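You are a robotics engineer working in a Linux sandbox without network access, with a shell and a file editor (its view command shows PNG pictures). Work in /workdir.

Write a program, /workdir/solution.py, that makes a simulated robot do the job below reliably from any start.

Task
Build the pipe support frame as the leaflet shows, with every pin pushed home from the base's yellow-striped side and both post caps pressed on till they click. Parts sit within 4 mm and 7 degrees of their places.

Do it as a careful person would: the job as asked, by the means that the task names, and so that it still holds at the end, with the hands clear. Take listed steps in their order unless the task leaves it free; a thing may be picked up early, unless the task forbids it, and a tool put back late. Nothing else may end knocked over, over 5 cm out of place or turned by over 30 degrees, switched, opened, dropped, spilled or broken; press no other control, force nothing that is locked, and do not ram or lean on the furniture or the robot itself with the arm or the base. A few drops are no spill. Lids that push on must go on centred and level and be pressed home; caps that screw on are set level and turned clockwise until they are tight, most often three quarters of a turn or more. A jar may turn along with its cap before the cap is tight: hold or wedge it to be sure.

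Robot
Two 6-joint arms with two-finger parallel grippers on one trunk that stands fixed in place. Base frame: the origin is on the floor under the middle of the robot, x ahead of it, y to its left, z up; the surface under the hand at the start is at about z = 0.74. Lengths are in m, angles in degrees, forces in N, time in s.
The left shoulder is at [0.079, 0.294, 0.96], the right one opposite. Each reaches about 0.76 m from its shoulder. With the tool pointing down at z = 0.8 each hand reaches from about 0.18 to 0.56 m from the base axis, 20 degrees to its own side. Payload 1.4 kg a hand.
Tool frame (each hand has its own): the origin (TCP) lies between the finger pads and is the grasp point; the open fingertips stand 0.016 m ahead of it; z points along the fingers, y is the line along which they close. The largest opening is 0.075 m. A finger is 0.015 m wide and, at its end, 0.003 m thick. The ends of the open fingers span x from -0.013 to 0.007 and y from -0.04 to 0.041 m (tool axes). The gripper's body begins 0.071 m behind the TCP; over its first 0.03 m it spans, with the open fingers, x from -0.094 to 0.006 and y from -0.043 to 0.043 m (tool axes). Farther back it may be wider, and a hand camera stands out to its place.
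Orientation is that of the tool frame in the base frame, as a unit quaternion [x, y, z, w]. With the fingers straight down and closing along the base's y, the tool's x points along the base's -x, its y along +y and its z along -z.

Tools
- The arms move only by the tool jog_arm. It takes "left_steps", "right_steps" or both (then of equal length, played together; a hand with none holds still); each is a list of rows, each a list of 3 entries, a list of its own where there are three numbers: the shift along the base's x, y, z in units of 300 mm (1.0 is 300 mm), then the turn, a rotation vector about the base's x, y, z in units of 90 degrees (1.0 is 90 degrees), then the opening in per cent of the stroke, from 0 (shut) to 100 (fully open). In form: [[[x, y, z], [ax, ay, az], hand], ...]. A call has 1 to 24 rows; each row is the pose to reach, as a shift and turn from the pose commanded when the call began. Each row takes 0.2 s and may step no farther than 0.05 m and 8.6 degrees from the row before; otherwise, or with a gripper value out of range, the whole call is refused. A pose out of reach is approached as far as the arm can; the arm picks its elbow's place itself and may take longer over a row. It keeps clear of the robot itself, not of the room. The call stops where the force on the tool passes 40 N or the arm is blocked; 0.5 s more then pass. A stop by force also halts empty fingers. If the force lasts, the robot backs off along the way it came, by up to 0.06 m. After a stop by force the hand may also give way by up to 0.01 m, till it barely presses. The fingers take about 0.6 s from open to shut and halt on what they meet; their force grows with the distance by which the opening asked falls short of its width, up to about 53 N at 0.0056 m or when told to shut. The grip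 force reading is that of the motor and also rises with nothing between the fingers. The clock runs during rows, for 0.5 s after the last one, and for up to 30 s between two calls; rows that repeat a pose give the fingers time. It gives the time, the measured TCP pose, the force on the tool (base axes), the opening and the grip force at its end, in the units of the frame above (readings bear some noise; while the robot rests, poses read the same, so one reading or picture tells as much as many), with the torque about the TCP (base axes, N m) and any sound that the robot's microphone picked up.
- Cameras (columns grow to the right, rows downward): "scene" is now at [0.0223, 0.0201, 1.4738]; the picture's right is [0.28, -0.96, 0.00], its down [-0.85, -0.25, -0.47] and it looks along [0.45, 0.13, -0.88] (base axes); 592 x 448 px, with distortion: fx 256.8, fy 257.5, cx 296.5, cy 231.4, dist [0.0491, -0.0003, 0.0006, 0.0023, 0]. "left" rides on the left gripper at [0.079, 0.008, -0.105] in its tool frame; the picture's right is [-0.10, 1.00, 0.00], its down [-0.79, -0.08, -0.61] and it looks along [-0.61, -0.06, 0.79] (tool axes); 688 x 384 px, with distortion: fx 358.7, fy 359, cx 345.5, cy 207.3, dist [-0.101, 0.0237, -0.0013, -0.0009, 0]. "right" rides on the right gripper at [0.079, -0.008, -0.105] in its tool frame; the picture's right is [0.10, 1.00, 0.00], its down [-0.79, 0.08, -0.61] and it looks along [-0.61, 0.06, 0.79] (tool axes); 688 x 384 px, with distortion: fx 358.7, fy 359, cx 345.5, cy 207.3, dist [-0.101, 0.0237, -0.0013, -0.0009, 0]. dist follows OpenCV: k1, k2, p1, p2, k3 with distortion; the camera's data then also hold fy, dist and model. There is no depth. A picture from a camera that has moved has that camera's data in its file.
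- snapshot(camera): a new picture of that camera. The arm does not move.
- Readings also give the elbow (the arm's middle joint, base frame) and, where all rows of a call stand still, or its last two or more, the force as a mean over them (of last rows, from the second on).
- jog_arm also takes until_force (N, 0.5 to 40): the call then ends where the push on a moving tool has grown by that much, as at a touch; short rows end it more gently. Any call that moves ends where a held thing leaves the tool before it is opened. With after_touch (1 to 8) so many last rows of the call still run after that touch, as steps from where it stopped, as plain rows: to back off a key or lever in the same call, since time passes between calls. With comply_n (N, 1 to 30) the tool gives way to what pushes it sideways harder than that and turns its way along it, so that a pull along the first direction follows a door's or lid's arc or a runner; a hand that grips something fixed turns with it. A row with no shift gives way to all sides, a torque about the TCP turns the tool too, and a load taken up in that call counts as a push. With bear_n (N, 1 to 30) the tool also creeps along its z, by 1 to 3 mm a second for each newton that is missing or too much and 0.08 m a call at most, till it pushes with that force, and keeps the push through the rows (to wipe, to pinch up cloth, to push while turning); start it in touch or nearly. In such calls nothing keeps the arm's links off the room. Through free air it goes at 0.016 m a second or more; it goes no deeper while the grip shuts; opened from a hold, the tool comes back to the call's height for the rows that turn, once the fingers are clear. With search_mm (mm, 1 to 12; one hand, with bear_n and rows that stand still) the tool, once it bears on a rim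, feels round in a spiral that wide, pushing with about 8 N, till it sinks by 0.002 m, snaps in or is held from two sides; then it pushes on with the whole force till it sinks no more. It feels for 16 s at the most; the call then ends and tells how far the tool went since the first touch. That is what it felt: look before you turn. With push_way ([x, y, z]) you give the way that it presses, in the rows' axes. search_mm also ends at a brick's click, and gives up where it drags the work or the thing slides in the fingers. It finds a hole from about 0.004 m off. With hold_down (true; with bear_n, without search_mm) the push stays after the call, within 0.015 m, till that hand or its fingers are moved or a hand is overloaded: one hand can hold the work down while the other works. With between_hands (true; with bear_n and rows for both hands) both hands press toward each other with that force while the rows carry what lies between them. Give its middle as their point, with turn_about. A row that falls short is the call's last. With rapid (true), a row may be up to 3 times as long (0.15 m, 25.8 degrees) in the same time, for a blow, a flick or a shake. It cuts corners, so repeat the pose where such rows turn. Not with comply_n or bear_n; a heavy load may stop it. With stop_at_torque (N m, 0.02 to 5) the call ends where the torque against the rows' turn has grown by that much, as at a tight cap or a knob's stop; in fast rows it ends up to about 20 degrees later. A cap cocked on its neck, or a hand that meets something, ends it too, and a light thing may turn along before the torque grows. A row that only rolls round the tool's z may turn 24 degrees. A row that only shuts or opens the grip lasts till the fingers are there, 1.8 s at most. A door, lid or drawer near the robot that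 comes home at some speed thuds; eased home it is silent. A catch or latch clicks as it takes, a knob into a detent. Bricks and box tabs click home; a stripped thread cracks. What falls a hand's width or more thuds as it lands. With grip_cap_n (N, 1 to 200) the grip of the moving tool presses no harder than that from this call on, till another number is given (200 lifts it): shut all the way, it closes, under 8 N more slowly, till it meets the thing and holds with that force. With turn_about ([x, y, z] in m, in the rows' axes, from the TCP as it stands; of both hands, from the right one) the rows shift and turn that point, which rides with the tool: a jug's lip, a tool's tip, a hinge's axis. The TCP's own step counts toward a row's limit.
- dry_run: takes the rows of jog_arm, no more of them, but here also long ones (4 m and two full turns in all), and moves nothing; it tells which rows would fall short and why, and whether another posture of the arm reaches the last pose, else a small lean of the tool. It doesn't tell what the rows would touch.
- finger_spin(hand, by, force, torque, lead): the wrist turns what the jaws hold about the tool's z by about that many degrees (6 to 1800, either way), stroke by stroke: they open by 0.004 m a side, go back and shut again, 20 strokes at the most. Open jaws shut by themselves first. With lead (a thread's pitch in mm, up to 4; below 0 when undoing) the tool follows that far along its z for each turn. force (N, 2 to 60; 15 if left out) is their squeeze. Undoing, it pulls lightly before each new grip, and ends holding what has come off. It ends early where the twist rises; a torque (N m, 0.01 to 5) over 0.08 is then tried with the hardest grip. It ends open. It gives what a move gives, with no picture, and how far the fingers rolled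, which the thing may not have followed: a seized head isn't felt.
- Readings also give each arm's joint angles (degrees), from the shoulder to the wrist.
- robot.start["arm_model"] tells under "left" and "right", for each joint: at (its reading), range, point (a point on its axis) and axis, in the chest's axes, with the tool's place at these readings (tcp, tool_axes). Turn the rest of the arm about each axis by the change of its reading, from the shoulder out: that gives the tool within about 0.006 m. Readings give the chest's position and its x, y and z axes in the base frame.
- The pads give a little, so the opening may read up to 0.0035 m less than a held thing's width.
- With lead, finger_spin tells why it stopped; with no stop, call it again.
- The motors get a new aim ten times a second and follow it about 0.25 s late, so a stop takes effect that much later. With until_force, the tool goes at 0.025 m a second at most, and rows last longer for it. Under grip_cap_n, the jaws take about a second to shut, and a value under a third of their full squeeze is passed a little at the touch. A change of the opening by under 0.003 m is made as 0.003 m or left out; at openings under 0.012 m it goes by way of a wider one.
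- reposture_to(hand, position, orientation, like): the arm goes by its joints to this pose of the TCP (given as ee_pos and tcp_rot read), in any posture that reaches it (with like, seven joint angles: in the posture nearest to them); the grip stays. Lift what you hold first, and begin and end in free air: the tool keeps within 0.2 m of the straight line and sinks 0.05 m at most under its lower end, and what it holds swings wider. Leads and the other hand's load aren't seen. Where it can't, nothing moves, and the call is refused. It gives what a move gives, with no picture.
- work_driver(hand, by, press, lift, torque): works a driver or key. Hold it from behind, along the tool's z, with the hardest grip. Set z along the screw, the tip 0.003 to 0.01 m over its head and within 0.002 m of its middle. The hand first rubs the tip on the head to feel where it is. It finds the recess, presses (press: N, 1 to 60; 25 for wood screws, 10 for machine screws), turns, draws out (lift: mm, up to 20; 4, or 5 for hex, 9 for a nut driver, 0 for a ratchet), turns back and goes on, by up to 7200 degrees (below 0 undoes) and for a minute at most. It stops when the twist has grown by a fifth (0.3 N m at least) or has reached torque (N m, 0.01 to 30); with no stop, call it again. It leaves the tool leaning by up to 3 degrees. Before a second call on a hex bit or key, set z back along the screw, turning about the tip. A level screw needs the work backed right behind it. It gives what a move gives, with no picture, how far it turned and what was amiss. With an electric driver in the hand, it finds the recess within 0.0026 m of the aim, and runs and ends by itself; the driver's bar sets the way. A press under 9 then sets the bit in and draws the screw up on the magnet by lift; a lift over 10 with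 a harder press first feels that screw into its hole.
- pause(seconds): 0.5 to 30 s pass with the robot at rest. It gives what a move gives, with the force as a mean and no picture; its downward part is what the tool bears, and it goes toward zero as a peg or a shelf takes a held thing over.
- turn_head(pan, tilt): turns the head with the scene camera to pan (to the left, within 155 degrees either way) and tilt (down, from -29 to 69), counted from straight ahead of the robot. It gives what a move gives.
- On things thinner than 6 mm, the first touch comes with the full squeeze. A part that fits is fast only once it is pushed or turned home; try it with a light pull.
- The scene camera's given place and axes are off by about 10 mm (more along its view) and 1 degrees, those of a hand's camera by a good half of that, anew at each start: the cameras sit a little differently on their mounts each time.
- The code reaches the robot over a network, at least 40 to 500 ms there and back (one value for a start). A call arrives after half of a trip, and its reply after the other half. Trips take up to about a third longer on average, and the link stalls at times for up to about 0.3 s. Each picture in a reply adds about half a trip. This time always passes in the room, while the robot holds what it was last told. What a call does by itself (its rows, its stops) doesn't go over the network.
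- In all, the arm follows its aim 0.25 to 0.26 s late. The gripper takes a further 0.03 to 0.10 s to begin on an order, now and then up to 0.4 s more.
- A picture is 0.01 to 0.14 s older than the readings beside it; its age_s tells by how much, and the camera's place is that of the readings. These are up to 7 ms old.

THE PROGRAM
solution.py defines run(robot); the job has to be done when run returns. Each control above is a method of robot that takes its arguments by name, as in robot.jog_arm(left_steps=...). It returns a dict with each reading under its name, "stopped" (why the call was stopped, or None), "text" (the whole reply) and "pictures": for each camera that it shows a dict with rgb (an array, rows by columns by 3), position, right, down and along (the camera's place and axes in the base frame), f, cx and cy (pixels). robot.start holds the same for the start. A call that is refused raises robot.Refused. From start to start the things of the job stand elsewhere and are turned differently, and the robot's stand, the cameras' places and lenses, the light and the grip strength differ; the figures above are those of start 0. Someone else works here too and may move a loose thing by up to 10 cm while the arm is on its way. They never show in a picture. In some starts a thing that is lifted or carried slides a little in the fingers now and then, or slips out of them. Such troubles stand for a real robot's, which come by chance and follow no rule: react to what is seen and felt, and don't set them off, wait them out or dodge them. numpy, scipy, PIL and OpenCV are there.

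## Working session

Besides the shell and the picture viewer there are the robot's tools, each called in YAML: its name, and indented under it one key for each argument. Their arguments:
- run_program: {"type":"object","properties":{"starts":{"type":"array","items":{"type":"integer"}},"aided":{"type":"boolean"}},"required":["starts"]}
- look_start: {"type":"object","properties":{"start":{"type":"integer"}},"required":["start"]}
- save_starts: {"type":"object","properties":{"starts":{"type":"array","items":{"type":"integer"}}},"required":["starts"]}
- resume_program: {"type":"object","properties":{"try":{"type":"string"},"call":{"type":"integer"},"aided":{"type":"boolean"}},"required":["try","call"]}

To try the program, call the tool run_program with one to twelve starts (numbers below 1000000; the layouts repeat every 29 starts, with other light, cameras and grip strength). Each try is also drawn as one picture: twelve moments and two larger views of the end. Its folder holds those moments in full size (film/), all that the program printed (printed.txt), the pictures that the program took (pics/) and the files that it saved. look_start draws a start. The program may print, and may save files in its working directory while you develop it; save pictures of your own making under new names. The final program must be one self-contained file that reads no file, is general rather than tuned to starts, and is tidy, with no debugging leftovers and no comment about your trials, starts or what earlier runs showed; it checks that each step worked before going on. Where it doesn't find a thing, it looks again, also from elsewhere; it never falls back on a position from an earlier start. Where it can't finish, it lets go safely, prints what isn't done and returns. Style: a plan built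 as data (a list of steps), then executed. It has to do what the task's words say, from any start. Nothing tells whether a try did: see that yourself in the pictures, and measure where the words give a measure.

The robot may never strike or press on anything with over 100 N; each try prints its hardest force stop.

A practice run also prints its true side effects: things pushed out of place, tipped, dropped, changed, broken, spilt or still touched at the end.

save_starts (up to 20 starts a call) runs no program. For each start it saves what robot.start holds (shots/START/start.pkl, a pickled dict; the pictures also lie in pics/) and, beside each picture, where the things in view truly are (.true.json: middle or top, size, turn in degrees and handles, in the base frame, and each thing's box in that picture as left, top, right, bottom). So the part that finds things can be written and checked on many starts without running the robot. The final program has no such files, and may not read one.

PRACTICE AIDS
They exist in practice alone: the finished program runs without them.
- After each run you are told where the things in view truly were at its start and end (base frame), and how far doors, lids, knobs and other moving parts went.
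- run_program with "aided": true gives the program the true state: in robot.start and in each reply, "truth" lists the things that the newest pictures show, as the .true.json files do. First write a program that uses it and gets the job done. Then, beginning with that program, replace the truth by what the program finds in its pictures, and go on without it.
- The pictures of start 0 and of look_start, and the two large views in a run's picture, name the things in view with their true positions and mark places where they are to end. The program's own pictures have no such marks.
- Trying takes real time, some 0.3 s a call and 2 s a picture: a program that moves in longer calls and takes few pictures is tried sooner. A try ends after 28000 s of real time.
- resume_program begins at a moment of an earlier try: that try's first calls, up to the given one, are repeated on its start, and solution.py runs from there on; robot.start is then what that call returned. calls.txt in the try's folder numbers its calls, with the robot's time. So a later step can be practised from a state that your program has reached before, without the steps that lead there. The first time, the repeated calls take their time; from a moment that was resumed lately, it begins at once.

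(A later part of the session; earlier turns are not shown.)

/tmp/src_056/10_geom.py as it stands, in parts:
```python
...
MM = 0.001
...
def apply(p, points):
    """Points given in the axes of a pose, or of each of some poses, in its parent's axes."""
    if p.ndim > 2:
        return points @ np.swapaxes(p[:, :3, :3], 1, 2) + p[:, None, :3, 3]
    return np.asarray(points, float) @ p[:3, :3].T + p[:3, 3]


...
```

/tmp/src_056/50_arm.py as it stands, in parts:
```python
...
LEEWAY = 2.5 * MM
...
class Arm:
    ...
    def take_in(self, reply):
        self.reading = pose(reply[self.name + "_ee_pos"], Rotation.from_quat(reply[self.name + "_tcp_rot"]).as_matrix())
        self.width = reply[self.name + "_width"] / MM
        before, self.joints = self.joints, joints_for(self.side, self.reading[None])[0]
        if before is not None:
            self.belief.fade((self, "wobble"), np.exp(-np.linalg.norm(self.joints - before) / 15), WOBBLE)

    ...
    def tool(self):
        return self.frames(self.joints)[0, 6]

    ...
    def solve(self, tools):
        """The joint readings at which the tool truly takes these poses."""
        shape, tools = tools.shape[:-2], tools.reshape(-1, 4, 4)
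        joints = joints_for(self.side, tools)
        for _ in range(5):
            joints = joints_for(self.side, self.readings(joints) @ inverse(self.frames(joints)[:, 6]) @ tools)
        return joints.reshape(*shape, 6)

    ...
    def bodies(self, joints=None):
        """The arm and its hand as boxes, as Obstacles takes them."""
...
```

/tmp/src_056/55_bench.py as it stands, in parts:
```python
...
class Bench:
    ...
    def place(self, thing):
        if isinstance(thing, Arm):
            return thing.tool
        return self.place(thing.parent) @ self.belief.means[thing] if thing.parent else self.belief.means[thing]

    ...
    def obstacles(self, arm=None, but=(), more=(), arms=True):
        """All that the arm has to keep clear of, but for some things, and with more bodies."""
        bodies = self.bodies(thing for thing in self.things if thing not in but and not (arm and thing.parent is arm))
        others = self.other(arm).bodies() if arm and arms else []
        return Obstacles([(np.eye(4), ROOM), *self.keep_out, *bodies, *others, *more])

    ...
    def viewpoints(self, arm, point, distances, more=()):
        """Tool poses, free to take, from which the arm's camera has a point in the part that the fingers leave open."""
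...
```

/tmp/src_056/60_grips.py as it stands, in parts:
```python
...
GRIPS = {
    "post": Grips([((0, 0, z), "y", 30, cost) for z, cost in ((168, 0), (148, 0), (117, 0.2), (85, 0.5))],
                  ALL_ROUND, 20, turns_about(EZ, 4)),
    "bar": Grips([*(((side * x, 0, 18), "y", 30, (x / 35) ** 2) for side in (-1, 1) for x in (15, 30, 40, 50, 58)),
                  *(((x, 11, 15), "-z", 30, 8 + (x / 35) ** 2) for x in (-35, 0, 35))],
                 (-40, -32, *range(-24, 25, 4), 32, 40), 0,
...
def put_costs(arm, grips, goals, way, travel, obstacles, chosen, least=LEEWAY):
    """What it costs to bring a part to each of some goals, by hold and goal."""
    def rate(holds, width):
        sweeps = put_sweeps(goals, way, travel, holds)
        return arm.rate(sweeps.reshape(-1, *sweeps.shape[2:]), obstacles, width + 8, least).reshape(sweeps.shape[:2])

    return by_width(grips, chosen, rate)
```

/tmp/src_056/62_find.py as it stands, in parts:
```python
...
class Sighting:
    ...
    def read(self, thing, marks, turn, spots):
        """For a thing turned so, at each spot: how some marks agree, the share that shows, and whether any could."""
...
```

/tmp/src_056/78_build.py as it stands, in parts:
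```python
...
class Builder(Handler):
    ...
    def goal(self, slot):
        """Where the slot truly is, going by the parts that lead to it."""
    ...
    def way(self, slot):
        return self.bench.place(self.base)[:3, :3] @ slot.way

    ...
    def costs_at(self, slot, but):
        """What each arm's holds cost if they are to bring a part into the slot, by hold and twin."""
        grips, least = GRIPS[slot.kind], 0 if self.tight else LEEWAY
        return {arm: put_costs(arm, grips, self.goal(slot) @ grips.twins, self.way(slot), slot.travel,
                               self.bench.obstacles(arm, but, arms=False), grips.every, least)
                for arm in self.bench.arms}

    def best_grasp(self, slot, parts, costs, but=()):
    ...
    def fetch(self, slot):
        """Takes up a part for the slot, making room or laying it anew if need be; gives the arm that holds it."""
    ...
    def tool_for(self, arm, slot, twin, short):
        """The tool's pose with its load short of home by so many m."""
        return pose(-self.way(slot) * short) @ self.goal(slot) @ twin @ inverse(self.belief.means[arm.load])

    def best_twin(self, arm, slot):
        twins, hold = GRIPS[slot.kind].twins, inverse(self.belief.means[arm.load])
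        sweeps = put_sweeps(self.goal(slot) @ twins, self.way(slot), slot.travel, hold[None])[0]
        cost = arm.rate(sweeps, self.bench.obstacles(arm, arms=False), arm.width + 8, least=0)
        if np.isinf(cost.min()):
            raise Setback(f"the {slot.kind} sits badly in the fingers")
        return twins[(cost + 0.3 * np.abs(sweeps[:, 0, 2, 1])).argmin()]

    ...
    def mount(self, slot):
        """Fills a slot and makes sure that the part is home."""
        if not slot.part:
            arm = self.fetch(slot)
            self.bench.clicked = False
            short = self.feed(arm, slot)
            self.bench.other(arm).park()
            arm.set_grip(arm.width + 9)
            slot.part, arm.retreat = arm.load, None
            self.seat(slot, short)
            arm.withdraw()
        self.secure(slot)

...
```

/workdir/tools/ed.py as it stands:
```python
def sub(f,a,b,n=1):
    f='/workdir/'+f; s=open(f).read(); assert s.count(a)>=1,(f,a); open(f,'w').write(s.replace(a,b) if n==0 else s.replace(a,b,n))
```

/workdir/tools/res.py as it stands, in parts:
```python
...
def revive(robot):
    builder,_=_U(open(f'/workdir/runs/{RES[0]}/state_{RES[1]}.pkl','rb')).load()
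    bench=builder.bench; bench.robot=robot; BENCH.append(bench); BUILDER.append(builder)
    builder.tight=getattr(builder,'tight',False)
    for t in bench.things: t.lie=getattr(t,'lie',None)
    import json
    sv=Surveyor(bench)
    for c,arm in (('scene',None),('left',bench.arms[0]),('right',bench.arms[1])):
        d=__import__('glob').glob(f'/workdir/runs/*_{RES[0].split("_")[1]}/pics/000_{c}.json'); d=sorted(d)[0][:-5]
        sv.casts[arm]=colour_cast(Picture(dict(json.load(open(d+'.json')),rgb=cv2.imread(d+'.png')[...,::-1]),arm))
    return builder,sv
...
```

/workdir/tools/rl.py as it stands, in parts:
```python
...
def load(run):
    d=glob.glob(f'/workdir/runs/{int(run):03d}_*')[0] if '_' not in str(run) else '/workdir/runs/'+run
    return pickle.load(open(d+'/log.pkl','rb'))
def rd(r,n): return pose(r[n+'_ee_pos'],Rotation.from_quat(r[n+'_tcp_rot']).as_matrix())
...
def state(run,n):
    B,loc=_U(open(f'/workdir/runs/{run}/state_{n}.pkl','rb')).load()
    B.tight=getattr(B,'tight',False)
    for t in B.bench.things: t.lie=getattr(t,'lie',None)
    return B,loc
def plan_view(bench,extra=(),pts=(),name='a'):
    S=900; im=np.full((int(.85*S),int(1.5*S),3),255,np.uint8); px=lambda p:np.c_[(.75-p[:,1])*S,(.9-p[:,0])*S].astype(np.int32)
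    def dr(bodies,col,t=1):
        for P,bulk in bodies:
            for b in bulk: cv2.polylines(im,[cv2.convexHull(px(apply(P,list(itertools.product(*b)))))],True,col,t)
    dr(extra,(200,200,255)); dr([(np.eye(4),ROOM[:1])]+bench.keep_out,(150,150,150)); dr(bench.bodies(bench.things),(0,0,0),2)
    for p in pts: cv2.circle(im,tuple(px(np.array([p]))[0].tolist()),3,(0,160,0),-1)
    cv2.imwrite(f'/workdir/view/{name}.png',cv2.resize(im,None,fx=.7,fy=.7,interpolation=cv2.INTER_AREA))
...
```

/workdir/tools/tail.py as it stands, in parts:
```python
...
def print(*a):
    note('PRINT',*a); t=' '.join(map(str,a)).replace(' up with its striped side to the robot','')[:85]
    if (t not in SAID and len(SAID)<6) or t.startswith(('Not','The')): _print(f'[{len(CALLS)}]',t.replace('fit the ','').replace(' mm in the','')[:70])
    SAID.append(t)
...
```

View /workdir/view/a.png

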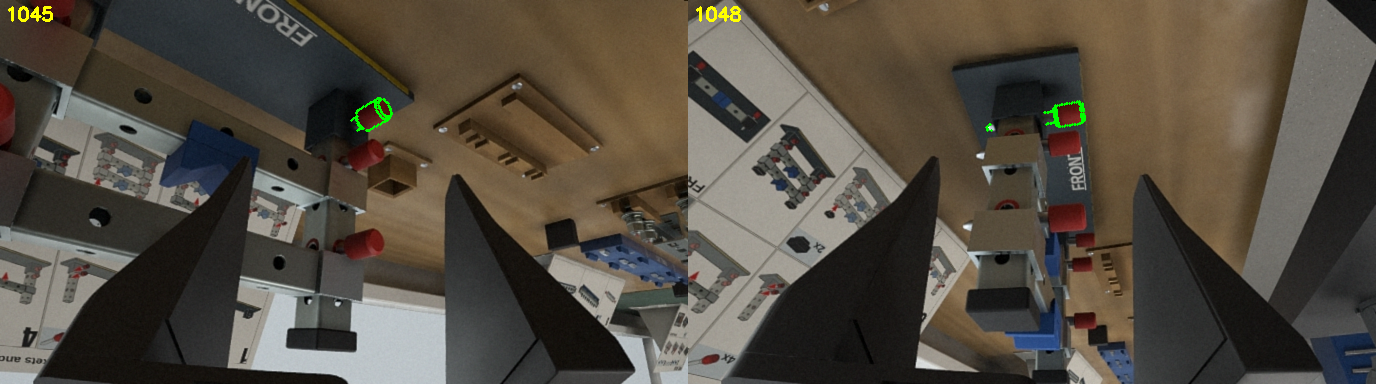

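```bash
cd /workdir && grep -n "PIN_\|HOLE" src/25_parts.py | head -20; ls runs/*/log.pkl | tr '\n' ' ' | sed 's/runs\///g; s/\/log.pkl//g' | cut -c1-900
```

```text
9:POST_HOLES = (30, 65, 100, 135, 170)
10:RINGED_HOLES = (65, 135)
11:HOLE = 4.5
12:PIN_HEAD, PIN_SHOULDER, PIN_TIP = -18, -8, 42
43:            s.circle((x, side * SOCKET_HALF, PLATE + POST_HOLES[0]), side * EY, HOLE)
49:    for way, z in itertools.product((EX, -EX, EY, -EY), POST_HOLES):
50:        s.circle(way * POST_HALF + z * EZ, way, HOLE)
51:        if z in RINGED_HOLES:
81:        s.circle((x, 0, BAR_HEIGHT), EZ, HOLE, DARKER)
83:            s.circle((x, side * 15, BAR_HEIGHT / 2), side * EY, HOLE)
89:    s = Shape(1.5, ((-PIN_TIP, PIN_HEAD), (-8, 8), (-8, 8)), ((PIN_HEAD, PIN_TIP), (-4, 4), (-4, 4)))
91:    for low, high, r in ((-40, -20, 8.8), (-20, PIN_SHOULDER, 4.8), (PIN_SHOULDER, 36, 3.3)):
94:    s.barrel((PIN_HEAD, 0, 0), (PIN_SHOULDER, 0, 0), 4.8)
95:    s.barrel((PIN_SHOULDER, 0, 0), (36, 0, 0), 3.5)
97:    s.circle((-PIN_TIP, 0, 0), -EX, 7.4, REDDER, s.SHARP, (0, 50))
100:    s.circle((PIN_HEAD, 0, 0), EX, 7.4, REDDER, s.SHARP, (0, 50))
101:    s.circle((PIN_TIP, 0, 0), EX, 1.8, ANY, s.SHARP, (0, 74))
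005_start8 006_start26 006_start37 006_start8 043_start373 044_start373 045_start378 045_start379 045_start380 045_start381 045_start382 045_start383 045_start384 045_start385 054_start432 054_start433 054_start434 054_start435 054_start436 054_start437 054_start438 054_start439 054_start440 054_start441 054_start442 054_start443 055_start438 056_start438 057_start444 057_start445 057_start446 057_start447 057_start448 057_start449 057_start450 057_start451 057_start452 057_start453 057_start454 057_start455 058_start456 058_start457 058_start458 058_start459 058_start460 058_start461 058_start462 058_start463 058_start464 058_start465 058_start466 058_start467 059_start457 059_start468 059_start469 059_start470 059_start471 059_start472 059_start473 059_start474 059_start475 059_start476 059_start477 059_start478 
```

run_program:
  starts: [475]
  aided: true

```text
start 475: the program ran to its end; ended at 1623 s after 985 calls; force stops 0; side effects: none; picture: runs/060_start475/film.png
truly, at the start (base frame, m): frame base middle [0.514, 0.089, 0.768], turned 88.0 degrees; frame post middle [0.65, 0.326, 0.835], turned 115.0 degrees; frame pin middle [0.388, 0.382, 0.763], turned -90.0 degrees; frame pin middle [0.388, 0.33, 0.763], turned -90.0 degrees; frame pin middle [0.388, 0.278, 0.763], turned -90.0 degrees; frame crossbar middle [0.287, 0.311, 0.755], turned -91.0 degrees; pipe cradle middle [0.525, 0.358, 0.755], turned 103.0 degrees; frame post middle [0.489, -0.094, 0.835], turned 81.0 degrees; frame pin middle [0.388, -0.218, 0.763], turned -90.0 degrees; frame pin middle [0.388, -0.27, 0.763], turned -90.0 degrees; frame pin middle [0.388, -0.322, 0.763], turned -90.0 degrees; frame crossbar middle [0.287, -0.176, 0.755],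 turned -100.0 degrees; pipe cradle middle [0.677, -0.332, 0.755], turned 97.0 degrees; post cap middle [0.315, 0.489, 0.751], turned 106.0 degrees; post cap middle [0.427, -0.126, 0.751], turned 171.0 degrees
truly, at the end (base frame, m): frame base middle [0.444, 0.055, 0.768], turned -99.0 degrees; frame post middle [0.46, 0.153, 0.847], turned 81.0 degrees; frame pin middle [0.447, 0.156, 0.782], turned -107.0 degrees; frame pin middle [0.416, -0.042, 0.782], turned -102.0 degrees; frame pin middle [0.421, -0.043, 0.816], turned -100.0 degrees; frame crossbar middle [0.444, 0.055, 0.836], turned -99.0 degrees; pipe cradle middle [0.445, 0.055, 0.854], turned 81.0 degrees; frame post middle [0.428, -0.044, 0.847], turned 171.0 degrees; frame pin middle [0.421, -0.043, 0.886], turned -97.0 degrees; frame pin middle [0.453, 0.155, 0.816], turned -99.0 degrees; frame pin middle [0.452, 0.154, 0.886], turned -99.0 degrees; frame crossbar middle [0.445, 0.055, 0.906], turned 81.0 degrees; pipe cradle middle [0.445, 0.055, 0.924], turned -100.0 degrees; post cap middle [0.46, 0.153, 0.945], turned -99.0 degrees; post cap middle [0.428, -0.044, 0.945], turned 171.0 degrees; lock bolt middle [0.312, 0.594, 0.772], turned -90.0 degrees
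survey [-2.  6. -0.] 22 pics pin d6 y-1 t90/90
[688] upper crossbar: a bar isn't where it was
[985] The frame is built.
cpu 120 calls 985
```

```bash
cd /workdir && cat > /tmp/k.py <<'EOF'
exec(open('tools/rl.py').read())
L=load('060_start475'); C=L['calls']; last={}
for i,(n,k,r) in enumerate(C,1):
    for t in r.get('truth',[]):
        if t['name']=='frame pin' and t['centre'][0]>.36 and -.1<t['centre'][1]<.2 and t['centre'][2]<.80:
            key=t['centre'][1]>.05; s=(t['centre'],t['yaw'],t['tilt'],t['foot_top_z'])
            if last.get(key)!=s: print(i,*s)
            last[key]=s
EOF
tools/py /tmp/k.py | head -50
```

```text
314 [0.388, 0.162, 0.782] -99.0 90 [0.769, 0.794]
315 [0.388, 0.162, 0.782] -98.0 91 [0.769, 0.794]
316 [0.39, 0.164, 0.782] -98.0 91 [0.769, 0.795]
318 [0.39, 0.166, 0.781] -98.0 91 [0.768, 0.794]
319 [0.392, 0.166, 0.782] -99.0 90 [0.77, 0.794]
320 [0.396, 0.166, 0.783] -99.0 90 [0.77, 0.795]
321 [0.396, 0.165, 0.781] -98.0 91 [0.768, 0.794]
322 [0.39, 0.165, 0.781] -97.0 91 [0.768, 0.794]
323 [0.392, 0.165, 0.781] -99.0 90 [0.769, 0.794]
324 [0.396, 0.166, 0.782] -98.0 90 [0.77, 0.795]
325 [0.398, 0.165, 0.782] -99.0 90 [0.769, 0.794]
326 [0.398, 0.165, 0.782] -98.0 91 [0.769, 0.795]
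327 [0.4, 0.164, 0.782] -98.0 91 [0.769, 0.795]
328 [0.402, 0.163, 0.782] -98.0 91 [0.769, 0.795]
329 [0.405, 0.162, 0.782] -98.0 91 [0.769, 0.795]
330 [0.409, 0.162, 0.782] -98.0 91 [0.769, 0.795]
331 [0.415, 0.161, 0.783] -98.0 91 [0.77, 0.795]
332 [0.421, 0.16, 0.783] -98.0 91 [0.77, 0.796]
333 [0.428, 0.159, 0.782] -98.0 91 [0.77, 0.795]
334 [0.435, 0.158, 0.783] -98.0 91 [0.77, 0.795]
335 [0.442, 0.157, 0.783] -98.0 91 [0.77, 0.796]
336 [0.448, 0.156, 0.782] -98.0 91 [0.77, 0.795]
337 [0.448, 0.156, 0.782] -97.0 91 [0.769, 0.795]
338 [0.448, 0.155, 0.782] -96.0 92 [0.769, 0.796]
339 [0.448, 0.155, 0.782] -98.0 91 [0.769, 0.795]
340 [0.448, 0.155, 0.782] -102.0 88 [0.768, 0.795]
367 [0.361, -0.033, 0.783] -99.0 91 [0.77, 0.796]
368 [0.362, -0.033, 0.783] -99.0 91 [0.77, 0.796]
371 [0.363, -0.033, 0.783] -99.0 90 [0.771, 0.796]
372 [0.363, -0.034, 0.783] -98.0 91 [0.769, 0.796]
373 [0.365, -0.034, 0.783] -99.0 91 [0.77, 0.796]
374 [0.368, -0.034, 0.783] -99.0 91 [0.77, 0.796]
375 [0.37, -0.035, 0.783] -99.0 91 [0.771, 0.796]
376 [0.372, -0.034, 0.783] -99.0 91 [0.77, 0.796]
377 [0.375, -0.035, 0.783] -99.0 91 [0.77, 0.796]
378 [0.382, -0.036, 0.783] -99.0 91 [0.77, 0.796]
379 [0.388, -0.037, 0.783] -99.0 91 [0.77, 0.796]
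380 [0.395, -0.038, 0.783] -98.0 91 [0.77, 0.796]
381 [0.402, -0.039, 0.783] -98.0 91 [0.77, 0.796]
382 [0.408, -0.04, 0.782] -98.0 91 [0.769, 0.795]
383 [0.415, -0.042, 0.782] -98.0 91 [0.769, 0.795]
384 [0.417, -0.042, 0.782] -98.0 91 [0.769, 0.795]
387 [0.417, -0.041, 0.782] -98.0 91 [0.769, 0.795]
388 [0.416, -0.042, 0.782] -102.0 88 [0.767, 0.796]
424 [0.448, 0.156, 0.782] -107.0 88 [0.769, 0.794]
634 [0.448, 0.156, 0.782] -105.0 89 [0.77, 0.794]
635 [0.448, 0.156, 0.782] -107.0 88 [0.769, 0.794]
676 [0.416, -0.042, 0.782] -102.0 88 [0.768, 0.796]
677 [0.416, -0.042, 0.782] -102.0 88 [0.767, 0.796]
927 [0.447, 0.156, 0.782] -107.0 88 [0.769, 0.794]
```

```bash
cd /workdir; sed -n 30,172p src/75_base.py; tools/n 059_start474 80 125
```

```text
    return np.hstack(middles), np.hstack([[radius] * len(points) for _, points, radius in parts])


@dataclass
class Haul:
    """A stretch of the base's way, with each arm's hold in the base's axes."""
    path: np.ndarray
    holds: dict


class Mover:
    """Slides the heavy base over the table, one hand on each socket."""

    def __init__(self, bench, base):
        self.bench, self.base = bench, base

    def stands_at(self, site):
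        distance, angle = gap(self.bench.place(self.base), flat_pose(*site))
        return distance < 0.012 and angle < 4

    def hauls(self, path):
        """Splits a way into the fewest stretches that the hands can do without a new grip, or gives None."""
        obstacles = self.bench.obstacles(but=[self.base, *(thing for thing in self.bench.things if thing.loose)])
        tools = path @ np.array([hold for _, hold, _ in SOCKET_HOLDS])[:, None]
        sweeps = np.stack([tools, shift(z=0.035) @ tools], axis=2).reshape(-1, 2, 4, 4)
        left, right = self.bench.arms
        costs = [arm.rate(sweeps, obstacles, SOCKET_OPENING, 0.012, 0.03).reshape(tools.shape[:2])
                 for arm in (left, right)]
        balls = [[beads_of(arm, arm.solve(run)) if np.isfinite(cost).any() else None for run, cost in zip(tools, rated)]
                 for arm, rated in zip((left, right), costs)]
        pairs = {}
        for (i, a), (j, b) in itertools.product(enumerate(SOCKET_HOLDS), repeat=2):
            cost = costs[0][i] + costs[1][j] + a[2] + b[2]
            live = np.isfinite(cost)
            if a[0] != b[0] and live.any():
                (here, near), (there, far) = balls[0][i], balls[1][j]
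                distances = np.linalg.norm(here[live, :, None] - there[live, None], axis=3)
                apart = (distances - near[:, None] - far).min(axis=(1, 2))
                cost[live] += np.where(apart > 0.025, np.clip(2 - apart / 0.03, 0, None), np.inf)
                pairs[i, j] = cost
        best = {0: (0, [])}
        for start in range(len(path) - 1):
            for (i, j), cost in pairs.items() if start in best else ():
                worst = np.maximum.accumulate(cost[start:])
                for end in start + 1 + np.flatnonzero(np.isfinite(worst[1:])):
                    total = best[start][0] + 5 + worst[end - start]
                    if total < best.get(end, (np.inf,))[0]:
                        haul = Haul(path[start:end + 1], {left: SOCKET_HOLDS[i][1], right: SOCKET_HOLDS[j][1]})
                        best[end] = total, best[start][1] + [haul]
        return best.get(len(path) - 1, (np.inf, None))

    def plan(self, goal):
        """The hauls that bring the base to goal (x, y, yaw), turning it on a free patch where need be."""
        place = self.bench.place(self.base)
        start = np.array([*place[:2, 3], heading(place)])
        least = min(0.012, self.bench.gap_to_fixtures(self.base, place) - 2 * MM)
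        turn, ways = wrap(goal[2] - start[2]), []
        for yaw in start[2] + np.array([turn, turn - 360 * np.sign(turn)][:1 + (abs(turn) > 120)]):
            end = (*goal[:2], yaw)
            ways.append(flat_line(start, end))
            for x, y in itertools.product((0.34, 0.37, 0.4, 0.43), goal[1] + np.array([-0.06, -0.03, 0, 0.03, 0.06])):
                ways.append(flat_line(start, (x, y, start[2]), (x, y, yaw), end))
        ways = [(len(path) / 8 + 2 * len(self.bench.loose_in([(step, FOOTPRINT) for step in path])), path)
                for path in ways if self.bench.gap_to_fixtures(self.base, path) > least]
        plans = []
        for cost, path in sorted(ways, key=lambda way: way[0]):
            more, hauls = self.hauls(path)
            if hauls:
                plans.append((cost + more, hauls))
            if len(plans) == 3:
                break
        if not plans:
            raise Setback("the hands can't bring the base into place")
        return min(plans, key=lambda plan: plan[0])[1]

    def swept(self, hauls):
        """The boxes that the base and the hands pass through."""
        bodies = [(step, FOOTPRINT) for haul in hauls for step in haul.path]
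        for haul in hauls:
            for arm, hold in haul.holds.items():
                bodies += arm.swept(haul.path[::2] @ hold)
        return bodies

    def felt(self, haul):
        """The base's pose on the table, (x, y, yaw), as the hands that hold it tell."""
        own = np.array([apply(hold, PAD) for hold in haul.holds.values()])
        pads = np.array([apply(arm.tool, PAD) for arm in haul.holds])
        yaw = (np.arctan2(*(pads[1] - pads[0])[1::-1]) - np.arctan2(*(own[1] - own[0])[1::-1])) / DEG
        return np.array([*pads.mean(axis=0)[:2], yaw])

    def lead(self, haul, path):
        """Leads both hands along the base's path. One that comes to bear down on it, and so brakes it, is raised."""
        reply = self.bench.jog({arm: arm.solve(path @ hold) for arm, hold in haul.holds.items()}, touching=True)
        for arm, hold in haul.holds.items():
            haul.holds[arm] = shift(z=0.5 * MM * max(arm.push(reply, -EZ), 0)) @ hold

    def haul(self, haul):
        """Grips both sockets, slides the base along a stretch, and lets go."""
        bench, base = self.bench, self.base
        for arm in bench.arms:
            arm.park()
        for arm, hold in haul.holds.items():
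            arm.reopen(STROKE)
            arm.travel(shift(z=0.035) @ bench.place(base) @ hold)
            self.find_again(arm)
        for arm, hold in haul.holds.items():
            arm.opening = SOCKET_OPENING
            arm.retreat = shift(z=0.035) @ bench.place(base) @ hold
            arm.glide(arm.retreat)
            arm.settle(bench.place(base) @ hold, 1.5)
        for arm in haul.holds:
            arm.set_grip(0, touching=True)
            if abs(arm.width - 2 * SOCKET_HALF) > 5:
                raise Setback("the fingers miss the base's socket")
        path = haul.path.copy()
        fade = np.linspace(1, 0, len(path))[:, None] * step_between(path[0], bench.place(base))
        path = np.array([nudge(step, off) for step, off in zip(path, fade)])
        try:
            self.lead(haul, np.array([step for a, b in zip(path, path[1:]) for step in line_between(a, b, 5, 2.1)]))
            aim = path[-1]
            for _ in range(4):
                miss = step_between(flat_pose(*self.felt(haul)), path[-1]) * [1, 1, 0, 0, 0, 1]
                if np.linalg.norm(miss[:3]) < 3 * MM and abs(miss[5]) < 1.5 * DEG:
                    break
                aim, before = nudge(aim, 0.8 * miss), aim
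                self.lead(haul, line_between(before, aim, 4, 2))
        finally:
            bench.put(base, None, flat_pose(*self.felt(haul)), spread((4, 4, 0.2), (0.05, 0.05, 2)))
            for arm in haul.holds:
                arm.retreat = shift(z=0.035) @ arm.tool
                arm.swing(arm.joints, touching=True, rows=3)
        for arm in haul.holds:
            arm.set_grip(SOCKET_OPENING)
            arm.back_out()
        for arm in haul.holds:
            arm.set_grip(STROKE)
            bench.look(arm, base, NUDGED / 9)

    def find_again(self, arm):
        before = self.bench.place(self.base)
        if not self.bench.look(arm, self.base, NUDGED / 4) or gap(before, self.bench.place(self.base))[0] > 0.02:
            self.base.credit = 0
            raise Setback("the base isn't where it was")
[80]   probe -> short 0.8 side [ 0.5 -0.   0. ]
[84] haul ======== [0.399, -0.059, 0.74] 32 to [0.408, -0.065, 0.74] 9
[84] travel right [0.16, -0.5, 1.0]
[85] travel left [0.482, -0.003, 0.825]
[88]   MOVED base [ 1.7  2.7  1.5 -0.4  0.1 -0.6]
[88] travel right [0.314, -0.109, 0.828]
[97]   pinch left 38.9
[98]   pinch right 38.9
[99]   felt -> [0.401, -0.053, -342.207]
[100]   felt -> [0.406, -0.054, -350.289]
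[101]   felt -> [0.408, -0.059, -351.878]
[102]   felt -> [0.409, -0.063, -353.314]
[103]   felt -> [0.409, -0.066, -353.297]
[106] PRINT set the base up with its striped side to the robot: the left hand can't reach
[109] travel left [0.16, 0.5, 1.0]
[112] travel right [0.16, -0.5, 1.0]
[118]   ease -> [0.445, -0.092, 0.74] -82 4.7
[118] haul ======== [0.409, -0.066, 0.74] 7 to [0.445, -0.092, 0.74] -82
[119] travel left [0.308, -0.078, 0.827]
[123] travel right [0.509, -0.055, 0.826]
```

```bash
cd /workdir && tools/n 059_start469 400 560 | cut -c1-140 | head -70; echo; tools/n 058_start462 735 800 | cut -c1-140| head -30
```

```text
[406]   probe -> short 45.9 side [-0.  -0.   1.2]
[411]   doubts_at_mouth -> [2.31]
[421]   probe -> short 46.0 side [-0.  -0.3  0.5]
[425]   doubts_at_mouth -> [2.34]
[439]   probe -> short 46.1 side [0.2 1.  0.7]
[444]   doubts_at_mouth -> [2.29]
[459]   probe -> short 52.5 side [-1.2 -7.7  2.3]
[466]   doubts_at_mouth -> [2.31]
[476] PRINT fit the pin at 30 mm in the left post: the left hand can't reach
[477] set_down pin [0.29, 0.16, 0.751]
[477] travel left [0.285, 0.127, 0.778]
[485]   probe -> short 3.3 side [ 0.1 -0.5  0. ]
[489] travel left [0.16, 0.5, 1.0]
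[495] peer_at pin [0.289, 0.159, 0.751]
[495] travel left [0.253, 0.254, 0.921]
[497]   search 497 pin old FOUND c1 [0.292, 0.156, 0.747] y80 t6 n218 sup 0.72 sur 1 col 1.00 sh 1.00 ok | [0.288, 0.164, 0.759] y80 t6 n218
[497] mount ======== pin at 30 mm in the left post
[497] take right pin cost 1.6 hold 30 [-34.    0.    7.5] lean 25 twin 0 cant 0 way 0
[497] travel left [0.16, 0.5, 1.0]
[498] travel right [0.283, 0.11, 0.812]
[509]   pinch right 16.5
[512] travel right [0.347, 0.161, 0.789]
[518]   doubts_at_mouth -> [0.47]
[544]   probe -> short -2.1 side [ 0.1  0.6 -0.2]
[547] travel right [0.409, 0.095, 0.839]
[550]   inspect -> pin at 30 mm in the left post [0.4 0.8 4.1]
[550] mount ======== pin at 30 mm in the right post
[550] take right pin cost 2.8 hold 16 [-36.   0.   5.] lean 10 twin 0 cant 0 way 0
[550] travel right [0.286, -0.273, 0.827]
[560]   pinch right 17.0

[747]   probe -> short 5.3 side [-1.4  0.7  0. ]
[750] travel left [0.407, 0.117, 0.989]
[752]   inspect -> upper crossbar [-0.7  0.3  1.6]
[752] mount ======== cradle on the upper crossbar
[752] take left cradle cost 3.0 hold 56 [ 0.  0. 27.] lean 30 twin 1 cant 2 way 0
[752] travel left [0.603, 0.249, 0.815]
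[761]   pinch left 44.9
[764] set_down cradle [0.63, 0.24, 0.74]
[764] travel left [0.627, 0.235, 0.792]
[764] PRINT fit the cradle on the upper crossbar: the left hand can't reach
[764] set_down cradle [0.63, 0.24, 0.74]
[764] travel left [0.625, 0.243, 0.792]
[773]   probe -> short -1.1 side [ 0.1 -3.5  0. ]
[777] travel left [0.16, 0.5, 1.0]
[781] peer_at cradle [0.633, 0.241, 0.74]
[781] travel left [0.525, 0.233, 0.926]
[784]   search 784 cradle old FOUND c1 [0.633, 0.241, 0.74] y-135 t0 n215 sup 0.90 sur 0 col 1.00 sh 0.94 ok | [0.636, 0.24, 0.74] y45 t0 n2
[784] mount ======== cradle on the upper crossbar
[784] take left cradle cost 0.8 hold 20 [ 0.  0. 20.] lean 30 twin 1 cant 0 way 0
[784] travel left [0.613, 0.22, 0.808]
[795]   pinch left 38.3
[798] travel left [0.449, 0.11, 0.957]
```

```bash
cd /workdir && tools/n 059_start469 335 480 all | cut -c1-150 | head -90
```

```text
[337]   probe -> short 47.6 side [-0.1 -0.7  0.2]
[339]    fit 339 left base  n37 sup 0.82 sur 4.7 fr 1.8 FEW [ 1.7 -1.3 -1.9 -0.1 -0.2 -0.1]
[339]    fit 339 left pin held n158 sup 0.56 sur 0.2 fr 1.6 [ 0.3 -0.1  0.6 -0.1 -0.3  0.2]
[339]    fit 339 left pin held n158 sup 0.56 sur 0.2 fr 1.6 [ 0.3 -0.1  0.6 -0.1 -0.3  0.2]
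[341]    fit 341 left base  n36 sup 0.80 sur 2.7 fr 1.8 FEW [ 1.4 -0.5 -1.6 -0.1 -0.1 -0. ]
[341]    fit 341 left pin held n158 sup 0.57 sur 0.1 fr 0.0 [ 0.2 -0.1  0.4 -0.1 -0.3 -0. ]
[341]    fit 341 left pin held n158 sup 0.57 sur 0.1 fr 0.0 [ 0.2 -0.1  0.4 -0.1 -0.3 -0. ]
[341]   doubts_at_mouth -> [2.35]
[350]   probe -> short 47.0 side [0.1 0.9 1.4]
[352]    fit 352 left base  n35 sup 0.83 sur 4.7 fr 1.9 FEW [ 1.7 -1.2 -2.  -0.1 -0.2 -0. ]
[352]    fit 352 left pin held n160 sup 0.60 sur 0.1 fr 1.6 [-0.   0.1 -0.  -0.1  0.6  0.1]
[352]    fit 352 left pin held n160 sup 0.60 sur 0.1 fr 1.6 [-0.   0.1 -0.  -0.1  0.6  0.1]
[355]    fit 355 left base  n37 sup 0.80 sur 4.3 fr 1.9 FEW [ 1.7 -1.2 -1.8 -0.1 -0.2 -0.1]
[355]    fit 355 left pin held n158 sup 0.57 sur 0.3 fr 0.0 [-0.1 -0.1 -0.3 -0.1 -0.2  0. ]
[355]    fit 355 left pin held n158 sup 0.57 sur 0.3 fr 0.0 [-0.1 -0.1 -0.3 -0.1 -0.2  0. ]
[355]   doubts_at_mouth -> [2.33]
[364]   probe -> short 47.2 side [0.2 1.2 1. ]
[366]    fit 366 left base  n36 sup 0.81 sur 4.7 fr 1.9 FEW [ 1.7 -1.3 -1.9 -0.1 -0.2 -0.1]
[366]    fit 366 left pin held n159 sup 0.56 sur 0.2 fr 1.6 [ 0.2 -0.1  0.5 -0.1 -0.6  0.2]
[366]    fit 366 left pin held n159 sup 0.56 sur 0.2 fr 1.6 [ 0.2 -0.1  0.5 -0.1 -0.6  0.2]
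[368]    fit 368 left base  n36 sup 0.84 sur 2.6 fr 1.8 FEW [ 1.4 -0.3 -1.6 -0.1 -0.1  0. ]
[368]    fit 368 left pin held n158 sup 0.55 sur 0.1 fr 0.0 [ 0.2 -0.   0.4 -0.1 -0.3 -0.1]
[368]    fit 368 left pin held n158 sup 0.55 sur 0.1 fr 0.0 [ 0.2 -0.   0.4 -0.1 -0.3 -0.1]
[368]   doubts_at_mouth -> [2.37]
[378]   probe -> short 46.3 side [0.1 0.5 0.6]
[380]    fit 380 left base  n35 sup 0.78 sur 5.0 fr 1.8 FEW [ 1.8 -1.3 -2.  -0.1 -0.2 -0.1]
[380]    fit 380 left pin held n158 sup 0.61 sur 0.1 fr 1.6 [-0.   0.1  0.2 -0.1  0.4 -0. ]
[380]    fit 380 left pin held n158 sup 0.61 sur 0.1 fr 1.6 [-0.   0.1  0.2 -0.1  0.4 -0. ]
[382]    fit 382 left base  n36 sup 0.82 sur 2.2 fr 1.9 FEW [ 1.2 -0.4 -1.5 -0.1 -0.1  0.1]
[382]    fit 382 left pin held n158 sup 0.56 sur 0.1 fr 0.0 [-0.1 -0.1 -0.2 -0.1 -0.   0. ]
[382]    fit 382 left pin held n158 sup 0.56 sur 0.1 fr 0.0 [-0.1 -0.1 -0.2 -0.1 -0.   0. ]
[382]   doubts_at_mouth -> [2.32]
[392]   probe -> short 46.6 side [0.2 1.2 1.6]
[394]    fit 394 left base  n36 sup 0.82 sur 5.4 fr 1.8 FEW [ 1.8 -1.3 -2.2 -0.1 -0.2 -0.1]
[394]    fit 394 left pin held n158 sup 0.57 sur 0.1 fr 1.6 [ 0.3  0.   0.5 -0.3 -0.6 -0.2]
[394]    fit 394 left pin held n158 sup 0.57 sur 0.1 fr 1.6 [ 0.3  0.   0.5 -0.3 -0.6 -0.2]
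[396]    fit 396 left base  n37 sup 0.82 sur 5.0 fr 1.8 FEW [ 1.7 -1.3 -2.1 -0.1 -0.2 -0. ]
[396]    fit 396 left pin held n159 sup 0.62 sur 0.3 fr 0.0 [ 0.2 -0.   0.7 -0.3 -0.4 -0.1]
[396]    fit 396 left pin held n159 sup 0.62 sur 0.3 fr 0.0 [ 0.2 -0.   0.7 -0.3 -0.4 -0.1]
[396]   doubts_at_mouth -> [2.33]
[406]   probe -> short 45.9 side [-0.  -0.   1.2]
[408]    fit 408 left base  n33 sup 0.81 sur 4.3 fr 1.8 FEW [ 1.7 -1.1 -1.9 -0.1 -0.2 -0. ]
[408]    fit 408 left pin held n159 sup 0.57 sur 0.1 fr 1.6 [-0.  -0.   0.1 -0.   0.4  0.1]
[408]    fit 408 left pin held n159 sup 0.57 sur 0.1 fr 1.6 [-0.  -0.   0.1 -0.   0.4  0.1]
[411]    fit 411 left base  n36 sup 0.74 sur 6.4 fr 1.9 FEW [ 2.  -1.5 -2.2 -0.1 -0.2 -0.1]
[411]    fit 411 left pin held n161 sup 0.60 sur 0.1 fr 0.0 [-0.1  0.  -0.2 -0.3 -0.1 -0. ]
[411]    fit 411 left pin held n161 sup 0.60 sur 0.1 fr 0.0 [-0.1  0.  -0.2 -0.3 -0.1 -0. ]
[411]   doubts_at_mouth -> [2.31]
[421]   probe -> short 46.0 side [-0.  -0.3  0.5]
[423]    fit 423 left base  n37 sup 0.84 sur 4.8 fr 1.8 FEW [ 1.6 -1.4 -2.  -0.1 -0.2 -0.1]
[423]    fit 423 left pin held n158 sup 0.61 sur 0.0 fr 1.6 [-0.1  0.  -0.2 -0.3  0.1  0. ]
[423]    fit 423 left pin held n158 sup 0.61 sur 0.0 fr 1.6 [-0.1  0.  -0.2 -0.3  0.1  0. ]
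[425]    fit 425 left base  n36 sup 0.80 sur 2.9 fr 1.9 FEW [ 1.4 -0.5 -1.7 -0.1 -0.2  0. ]
[425]    fit 425 left pin held n159 sup 0.60 sur 0.0 fr 0.0 [ 0.1  0.   0.1 -0.3  0.1  0. ]
[425]    fit 425 left pin held n159 sup 0.60 sur 0.0 fr 0.0 [ 0.1  0.   0.1 -0.3  0.1  0. ]
[425]   doubts_at_mouth -> [2.34]
[439]   probe -> short 46.1 side [0.2 1.  0.7]
[441]    fit 441 left base  n34 sup 0.79 sur 4.3 fr 1.8 FEW [ 1.8 -1.1 -1.9 -0.1 -0.2 -0.1]
[441]    fit 441 left pin held n162 sup 0.57 sur 0.1 fr 1.6 [ 0.3 -0.1  0.8 -0.2 -0.2  0. ]
[441]    fit 441 left pin held n162 sup 0.57 sur 0.1 fr 1.6 [ 0.3 -0.1  0.8 -0.2 -0.2  0. ]
[444]    fit 444 left base  n36 sup 0.84 sur 4.1 fr 1.9 FEW [ 1.6 -1.  -1.9 -0.1 -0.2 -0. ]
[444]    fit 444 left pin held n162 sup 0.58 sur 0.1 fr 0.0 [ 0.1 -0.1  0.2 -0.6 -0.1  0. ]
[444]    fit 444 left pin held n162 sup 0.58 sur 0.1 fr 0.0 [ 0.1 -0.1  0.2 -0.6 -0.1  0. ]
[444]   doubts_at_mouth -> [2.29]
[459]   probe -> short 52.5 side [-1.2 -7.7  2.3]
[461]    fit 461 left base  n35 sup 0.70 sur 11.9 fr 1.9 FEW [ 2.2 -2.7 -3.  -0.2 -0.3  0.1]
[461]    fit 461 left pin held n163 sup 0.56 sur 2.0 fr 1.6 [ 0.2  0.2  0.6  0.1 -0.4 -0.9]
[461]    fit 461 left pin held n163 sup 0.56 sur 2.0 fr 1.6 [ 0.2  0.2  0.6  0.1 -0.4 -0.9]
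[466]    fit 466 left base  n35 sup 0.71 sur 12.8 fr 1.9 FEW [ 2.7 -2.3 -3.1 -0.2 -0.3 -0.1]
[466]    fit 466 left pin held n163 sup 0.59 sur 1.7 fr 0.0 [ 0.2 -0.2  0.4 -0.3 -0.4  0.3]
[466]    fit 466 left pin held n163 sup 0.59 sur 1.7 fr 0.0 [ 0.2 -0.2  0.4 -0.3 -0.4  0.3]
[466]   doubts_at_mouth -> [2.31]
[476] PRINT fit the pin at 30 mm in the left post: the left hand can't reach
[477] set_down pin [0.29, 0.16, 0.751]
[477] travel left [0.285, 0.127, 0.778]
[480]    fit 480 left pin held n161 sup 0.58 sur 1.9 fr 1.1 [-1.1  0.7 -2.1 -0.4  1.4  0.6]
[480]    fit 480 left pin held n161 sup 0.58 sur 1.9 fr 1.1 [-1.1  0.7 -2.1 -0.4  1.4  0.6]
```

```bash
cd /workdir && tools/n 059_start469 300 337 all | cut -c1-150 | tail -22; cat > /tmp/k.py <<'EOF'
exec(open('tools/rl.py').read())
B,loc=state('059_start469',476); bench=B.bench; L=load('059_start469'); C=L['calls']
r=[c[2] for c in C[:444] if 'left_ee_pos' in c[2]][-1]
for a in bench.arms: a.take_in(r); a.command=a.joints
arm,helper=bench.arms; slot=[s for s in B.slots if not s.part][0]
point=apply(bench.place(arm.load),np.array([42,0,0])*MM); print(point*1000, arm.tool[:3,3]*1000, arm.tool[:3,2]*10, arm.joints)
twin=B.best_twin(arm,slot); later=arm.bodies(arm.solve(B.tool_for(arm,slot,twin,0)))
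for d in ((.17,.23,.31),(.4,),(.5,)):
  for more in (later,[]): print(d,len(bench.viewpoints(helper,point,d,more)))
plan_view(bench,arm.bodies(),[point])
EOF
tools/py /tmp/k.py; grep -c "doubts_at_mouth" runs/05[789]*/notes.txt | awk -F: '{s+=$2} END {print s}'; grep "doubts_at_mouth" runs/05[4789]*/notes.txt | awk '{gsub(/[][]/," "); if ($5>1.3) print $1}' | sort | uniq -c | sort -rn | head -8
```

```text
[301]    fit 301 left base  n38 sup 0.84 sur 2.9 fr 1.9 FEW [ 1.5 -0.4 -1.7 -0.1 -0.2  0. ]
[301]    fit 301 left pin held n159 sup 0.57 sur 0.3 fr 0.0 [ 0.2 -0.1  0.3 -0.   0.1  0.1]
[301]    fit 301 left pin held n159 sup 0.57 sur 0.3 fr 0.0 [ 0.2 -0.1  0.3 -0.   0.1  0.1]
[301]   doubts_at_mouth -> [2.09]
[310]   probe -> short 48.9 side [0.1 0.7 1.2]
[312]    fit 312 left base  n36 sup 0.79 sur 4.8 fr 1.8 FEW [ 1.7 -1.4 -2.  -0.1 -0.2 -0.1]
[312]    fit 312 left pin held n162 sup 0.58 sur 0.2 fr 1.6 [ 0.3  0.1  0.6 -0.   0.   0.1]
[312]    fit 312 left pin held n162 sup 0.58 sur 0.2 fr 1.6 [ 0.3  0.1  0.6 -0.   0.   0.1]
[315]    fit 315 left base  n38 sup 0.81 sur 2.5 fr 1.9 FEW [ 1.4 -0.4 -1.6 -0.1 -0.1  0. ]
[315]    fit 315 left pin held n159 sup 0.59 sur 0.6 fr 0.0 [ 0.3 -0.2  0.8 -0.  -0.7  0.1]
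[315]    fit 315 left pin held n159 sup 0.59 sur 0.6 fr 0.0 [ 0.3 -0.2  0.8 -0.  -0.7  0.1]
[315]   doubts_at_mouth -> [2.23]
[324]   probe -> short 48.0 side [0.2 1.2 1. ]
[326]    fit 326 left base  n35 sup 0.83 sur 4.6 fr 1.8 FEW [ 1.9 -1.  -2.  -0.1 -0.2 -0.1]
[326]    fit 326 left pin held n159 sup 0.57 sur 0.2 fr 1.6 [ 0.3  0.   0.8 -0.  -0.4  0.1]
[326]    fit 326 left pin held n159 sup 0.57 sur 0.2 fr 1.6 [ 0.3  0.   0.8 -0.  -0.4  0.1]
[328]    fit 328 left base  n37 sup 0.83 sur 5.1 fr 1.9 FEW [ 1.8 -1.3 -2.  -0.1 -0.2 -0. ]
[328]    fit 328 left pin held n159 sup 0.60 sur 0.2 fr 0.0 [ 0.1 -0.1  0.3 -0.1 -0.2  0.1]
[328]    fit 328 left pin held n159 sup 0.60 sur 0.2 fr 0.0 [ 0.1 -0.1  0.3 -0.1 -0.2  0.1]
[328]   doubts_at_mouth -> [2.3]
[337]   probe -> short 47.6 side [-0.1 -0.7  0.2]
[430.8 157.8 782.5] [355.9 164.4 785.6] [ 2.9  9.1 -2.9] [  53.3   63.9   93.9   83.6  142.5 -105. ]
810
     16 runs/059_start469/notes.txt:
     14 runs/054_start438/notes.txt:
      3 runs/057_start452/notes.txt:
      3 runs/057_start445/notes.txt:
      3 runs/057_start444/notes.txt:
      2 runs/058_start460/notes.txt:
      2 runs/057_start454/notes.txt:
      2 runs/054_start435/notes.txt:Traceback (most recent call last):
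  File "/tmp/k.py", line 7, in <module>
    twin=B.best_twin(arm,slot); later=arm.bodies(arm.solve(B.tool_for(arm,slot,twin,0)))
  File "/workdir/src/78_build.py", line 172, in best_twin
    raise Setback(f"the {slot.kind} sits badly in the fingers")
dev.Setback: the pin sits badly in the fingers
```

```bash
cd /workdir && sed -n 74,125p src/60_grips.py
```

```text
@dataclass(eq=False)
class Slot:
    """A part's place in the base's axes. It slides in by `travel` (m) along `way`, led by the parts in `led_by`."""
    name: str
    kind: str
    place: np.ndarray
    way: np.ndarray
    travel: float
    led_by: tuple = ()
    part: Thing = None


def post_slot(side):
    return Slot(f"{SIDES[side]} post", "post", shift(side * POST_X * MM, 0, PLATE * MM), -EZ, (SOCKET_TOP - PLATE) * MM)


def pin_slot(post, hole):
    in_socket = PLATE + hole < SOCKET_TOP
    face = SOCKET_HALF if in_socket else POST_HALF
    place = post.place @ shift(0, (-face - PIN_SHOULDER) * MM, hole * MM) @ spin(EZ, 90)
    return Slot(f"pin at {hole} mm in the {post.name}", "pin", place, EY, (PIN_TIP - PIN_SHOULDER) * MM,
                () if in_socket else (post,))


def bar_slot(name, posts, hole):
    place = shift(z=(PLATE + hole + HOLE) * MM)
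    return Slot(f"{name} crossbar", "bar", place, -EZ, (POST_LENGTH - hole - HOLE) * MM, posts)


def cradle_slot(bar):
    place = bar.place @ shift(z=(BAR_HEIGHT - CRADLE_LEGS) * MM)
    return Slot(f"cradle on the {bar.name}", "cradle", place, -EZ, CRADLE_LEGS * MM, (bar,))


def cap_slot(post):
    place = post.place @ shift(z=(POST_LENGTH - CAP_PLUG) * MM)
    return Slot(f"cap on the {post.name}", "cap", place, -EZ, CAP_PLUG * MM, (post,))


SIDES = {-1: "left", 1: "right"}


def leaflet_slots():
    """The places in the order in which the leaflet fills them."""
    posts = tuple(post_slot(side) for side in SIDES)
    lower, upper = (bar_slot(name, posts, hole) for name, hole in zip(("lower", "upper"), RINGED_HOLES))
    return [*posts,
            *(pin_slot(post, POST_HOLES[0]) for post in posts),
            *(pin_slot(post, RINGED_HOLES[0]) for post in posts),
            lower,
            cradle_slot(lower),
```

```bash
cd /workdir && cat > /tmp/ed3.py <<'EOF'
import sys
sys.path.insert(0,'tools')
from ed import sub
sub('src/60_grips.py','''    part: Thing = None
''','''    part: Thing = None
    tried_by: Counter = field(default_factory=Counter)
''')
sub('src/78_build.py','''        """What each arm's holds cost if they are to bring a part into the slot, by hold and twin."""
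        grips, least = GRIPS[slot.kind], 0 if self.tight else LEEWAY
        return {arm: put_costs(arm, grips, self.goal(slot) @ grips.twins, self.way(slot), slot.travel,
                               self.bench.obstacles(arm, but, arms=False), grips.every, least)
                for arm in self.bench.arms}
''','''        """What each arm's holds cost at the slot, by hold and twin. An arm that has failed there costs more."""
        grips, least = GRIPS[slot.kind], 0 if self.tight else LEEWAY
        return {arm: put_costs(arm, grips, self.goal(slot) @ grips.twins, self.way(slot), slot.travel,
                               self.bench.obstacles(arm, but, arms=False), grips.every, least) + 2 * slot.tried_by[arm]
                for arm in self.bench.arms}
''')
sub('src/78_build.py','''            arm = self.fetch(slot)
''','''            arm = self.fetch(slot)
            slot.tried_by[arm] += 1
''')
sub('tools/res.py','''    import json
''','''    for s in builder.slots: s.tried_by=getattr(s,'tried_by',Counter())
    import json
''')
sub('tools/rl.py','''    return B,loc
''','''    for s in B.slots: s.tried_by=getattr(s,'tried_by',Counter())
    return B,loc
''')
EOF
tools/py /tmp/ed3.py; tools/py tools/lint.py; tools/dv; rm -rf /tmp/src_061; cp -r src /tmp/src_061; for d in runs/05[4-6]_*; do rm -rf $d/pics/*[1-9]_* $d/log.pkl $d/film; done
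```

```text
once []
```

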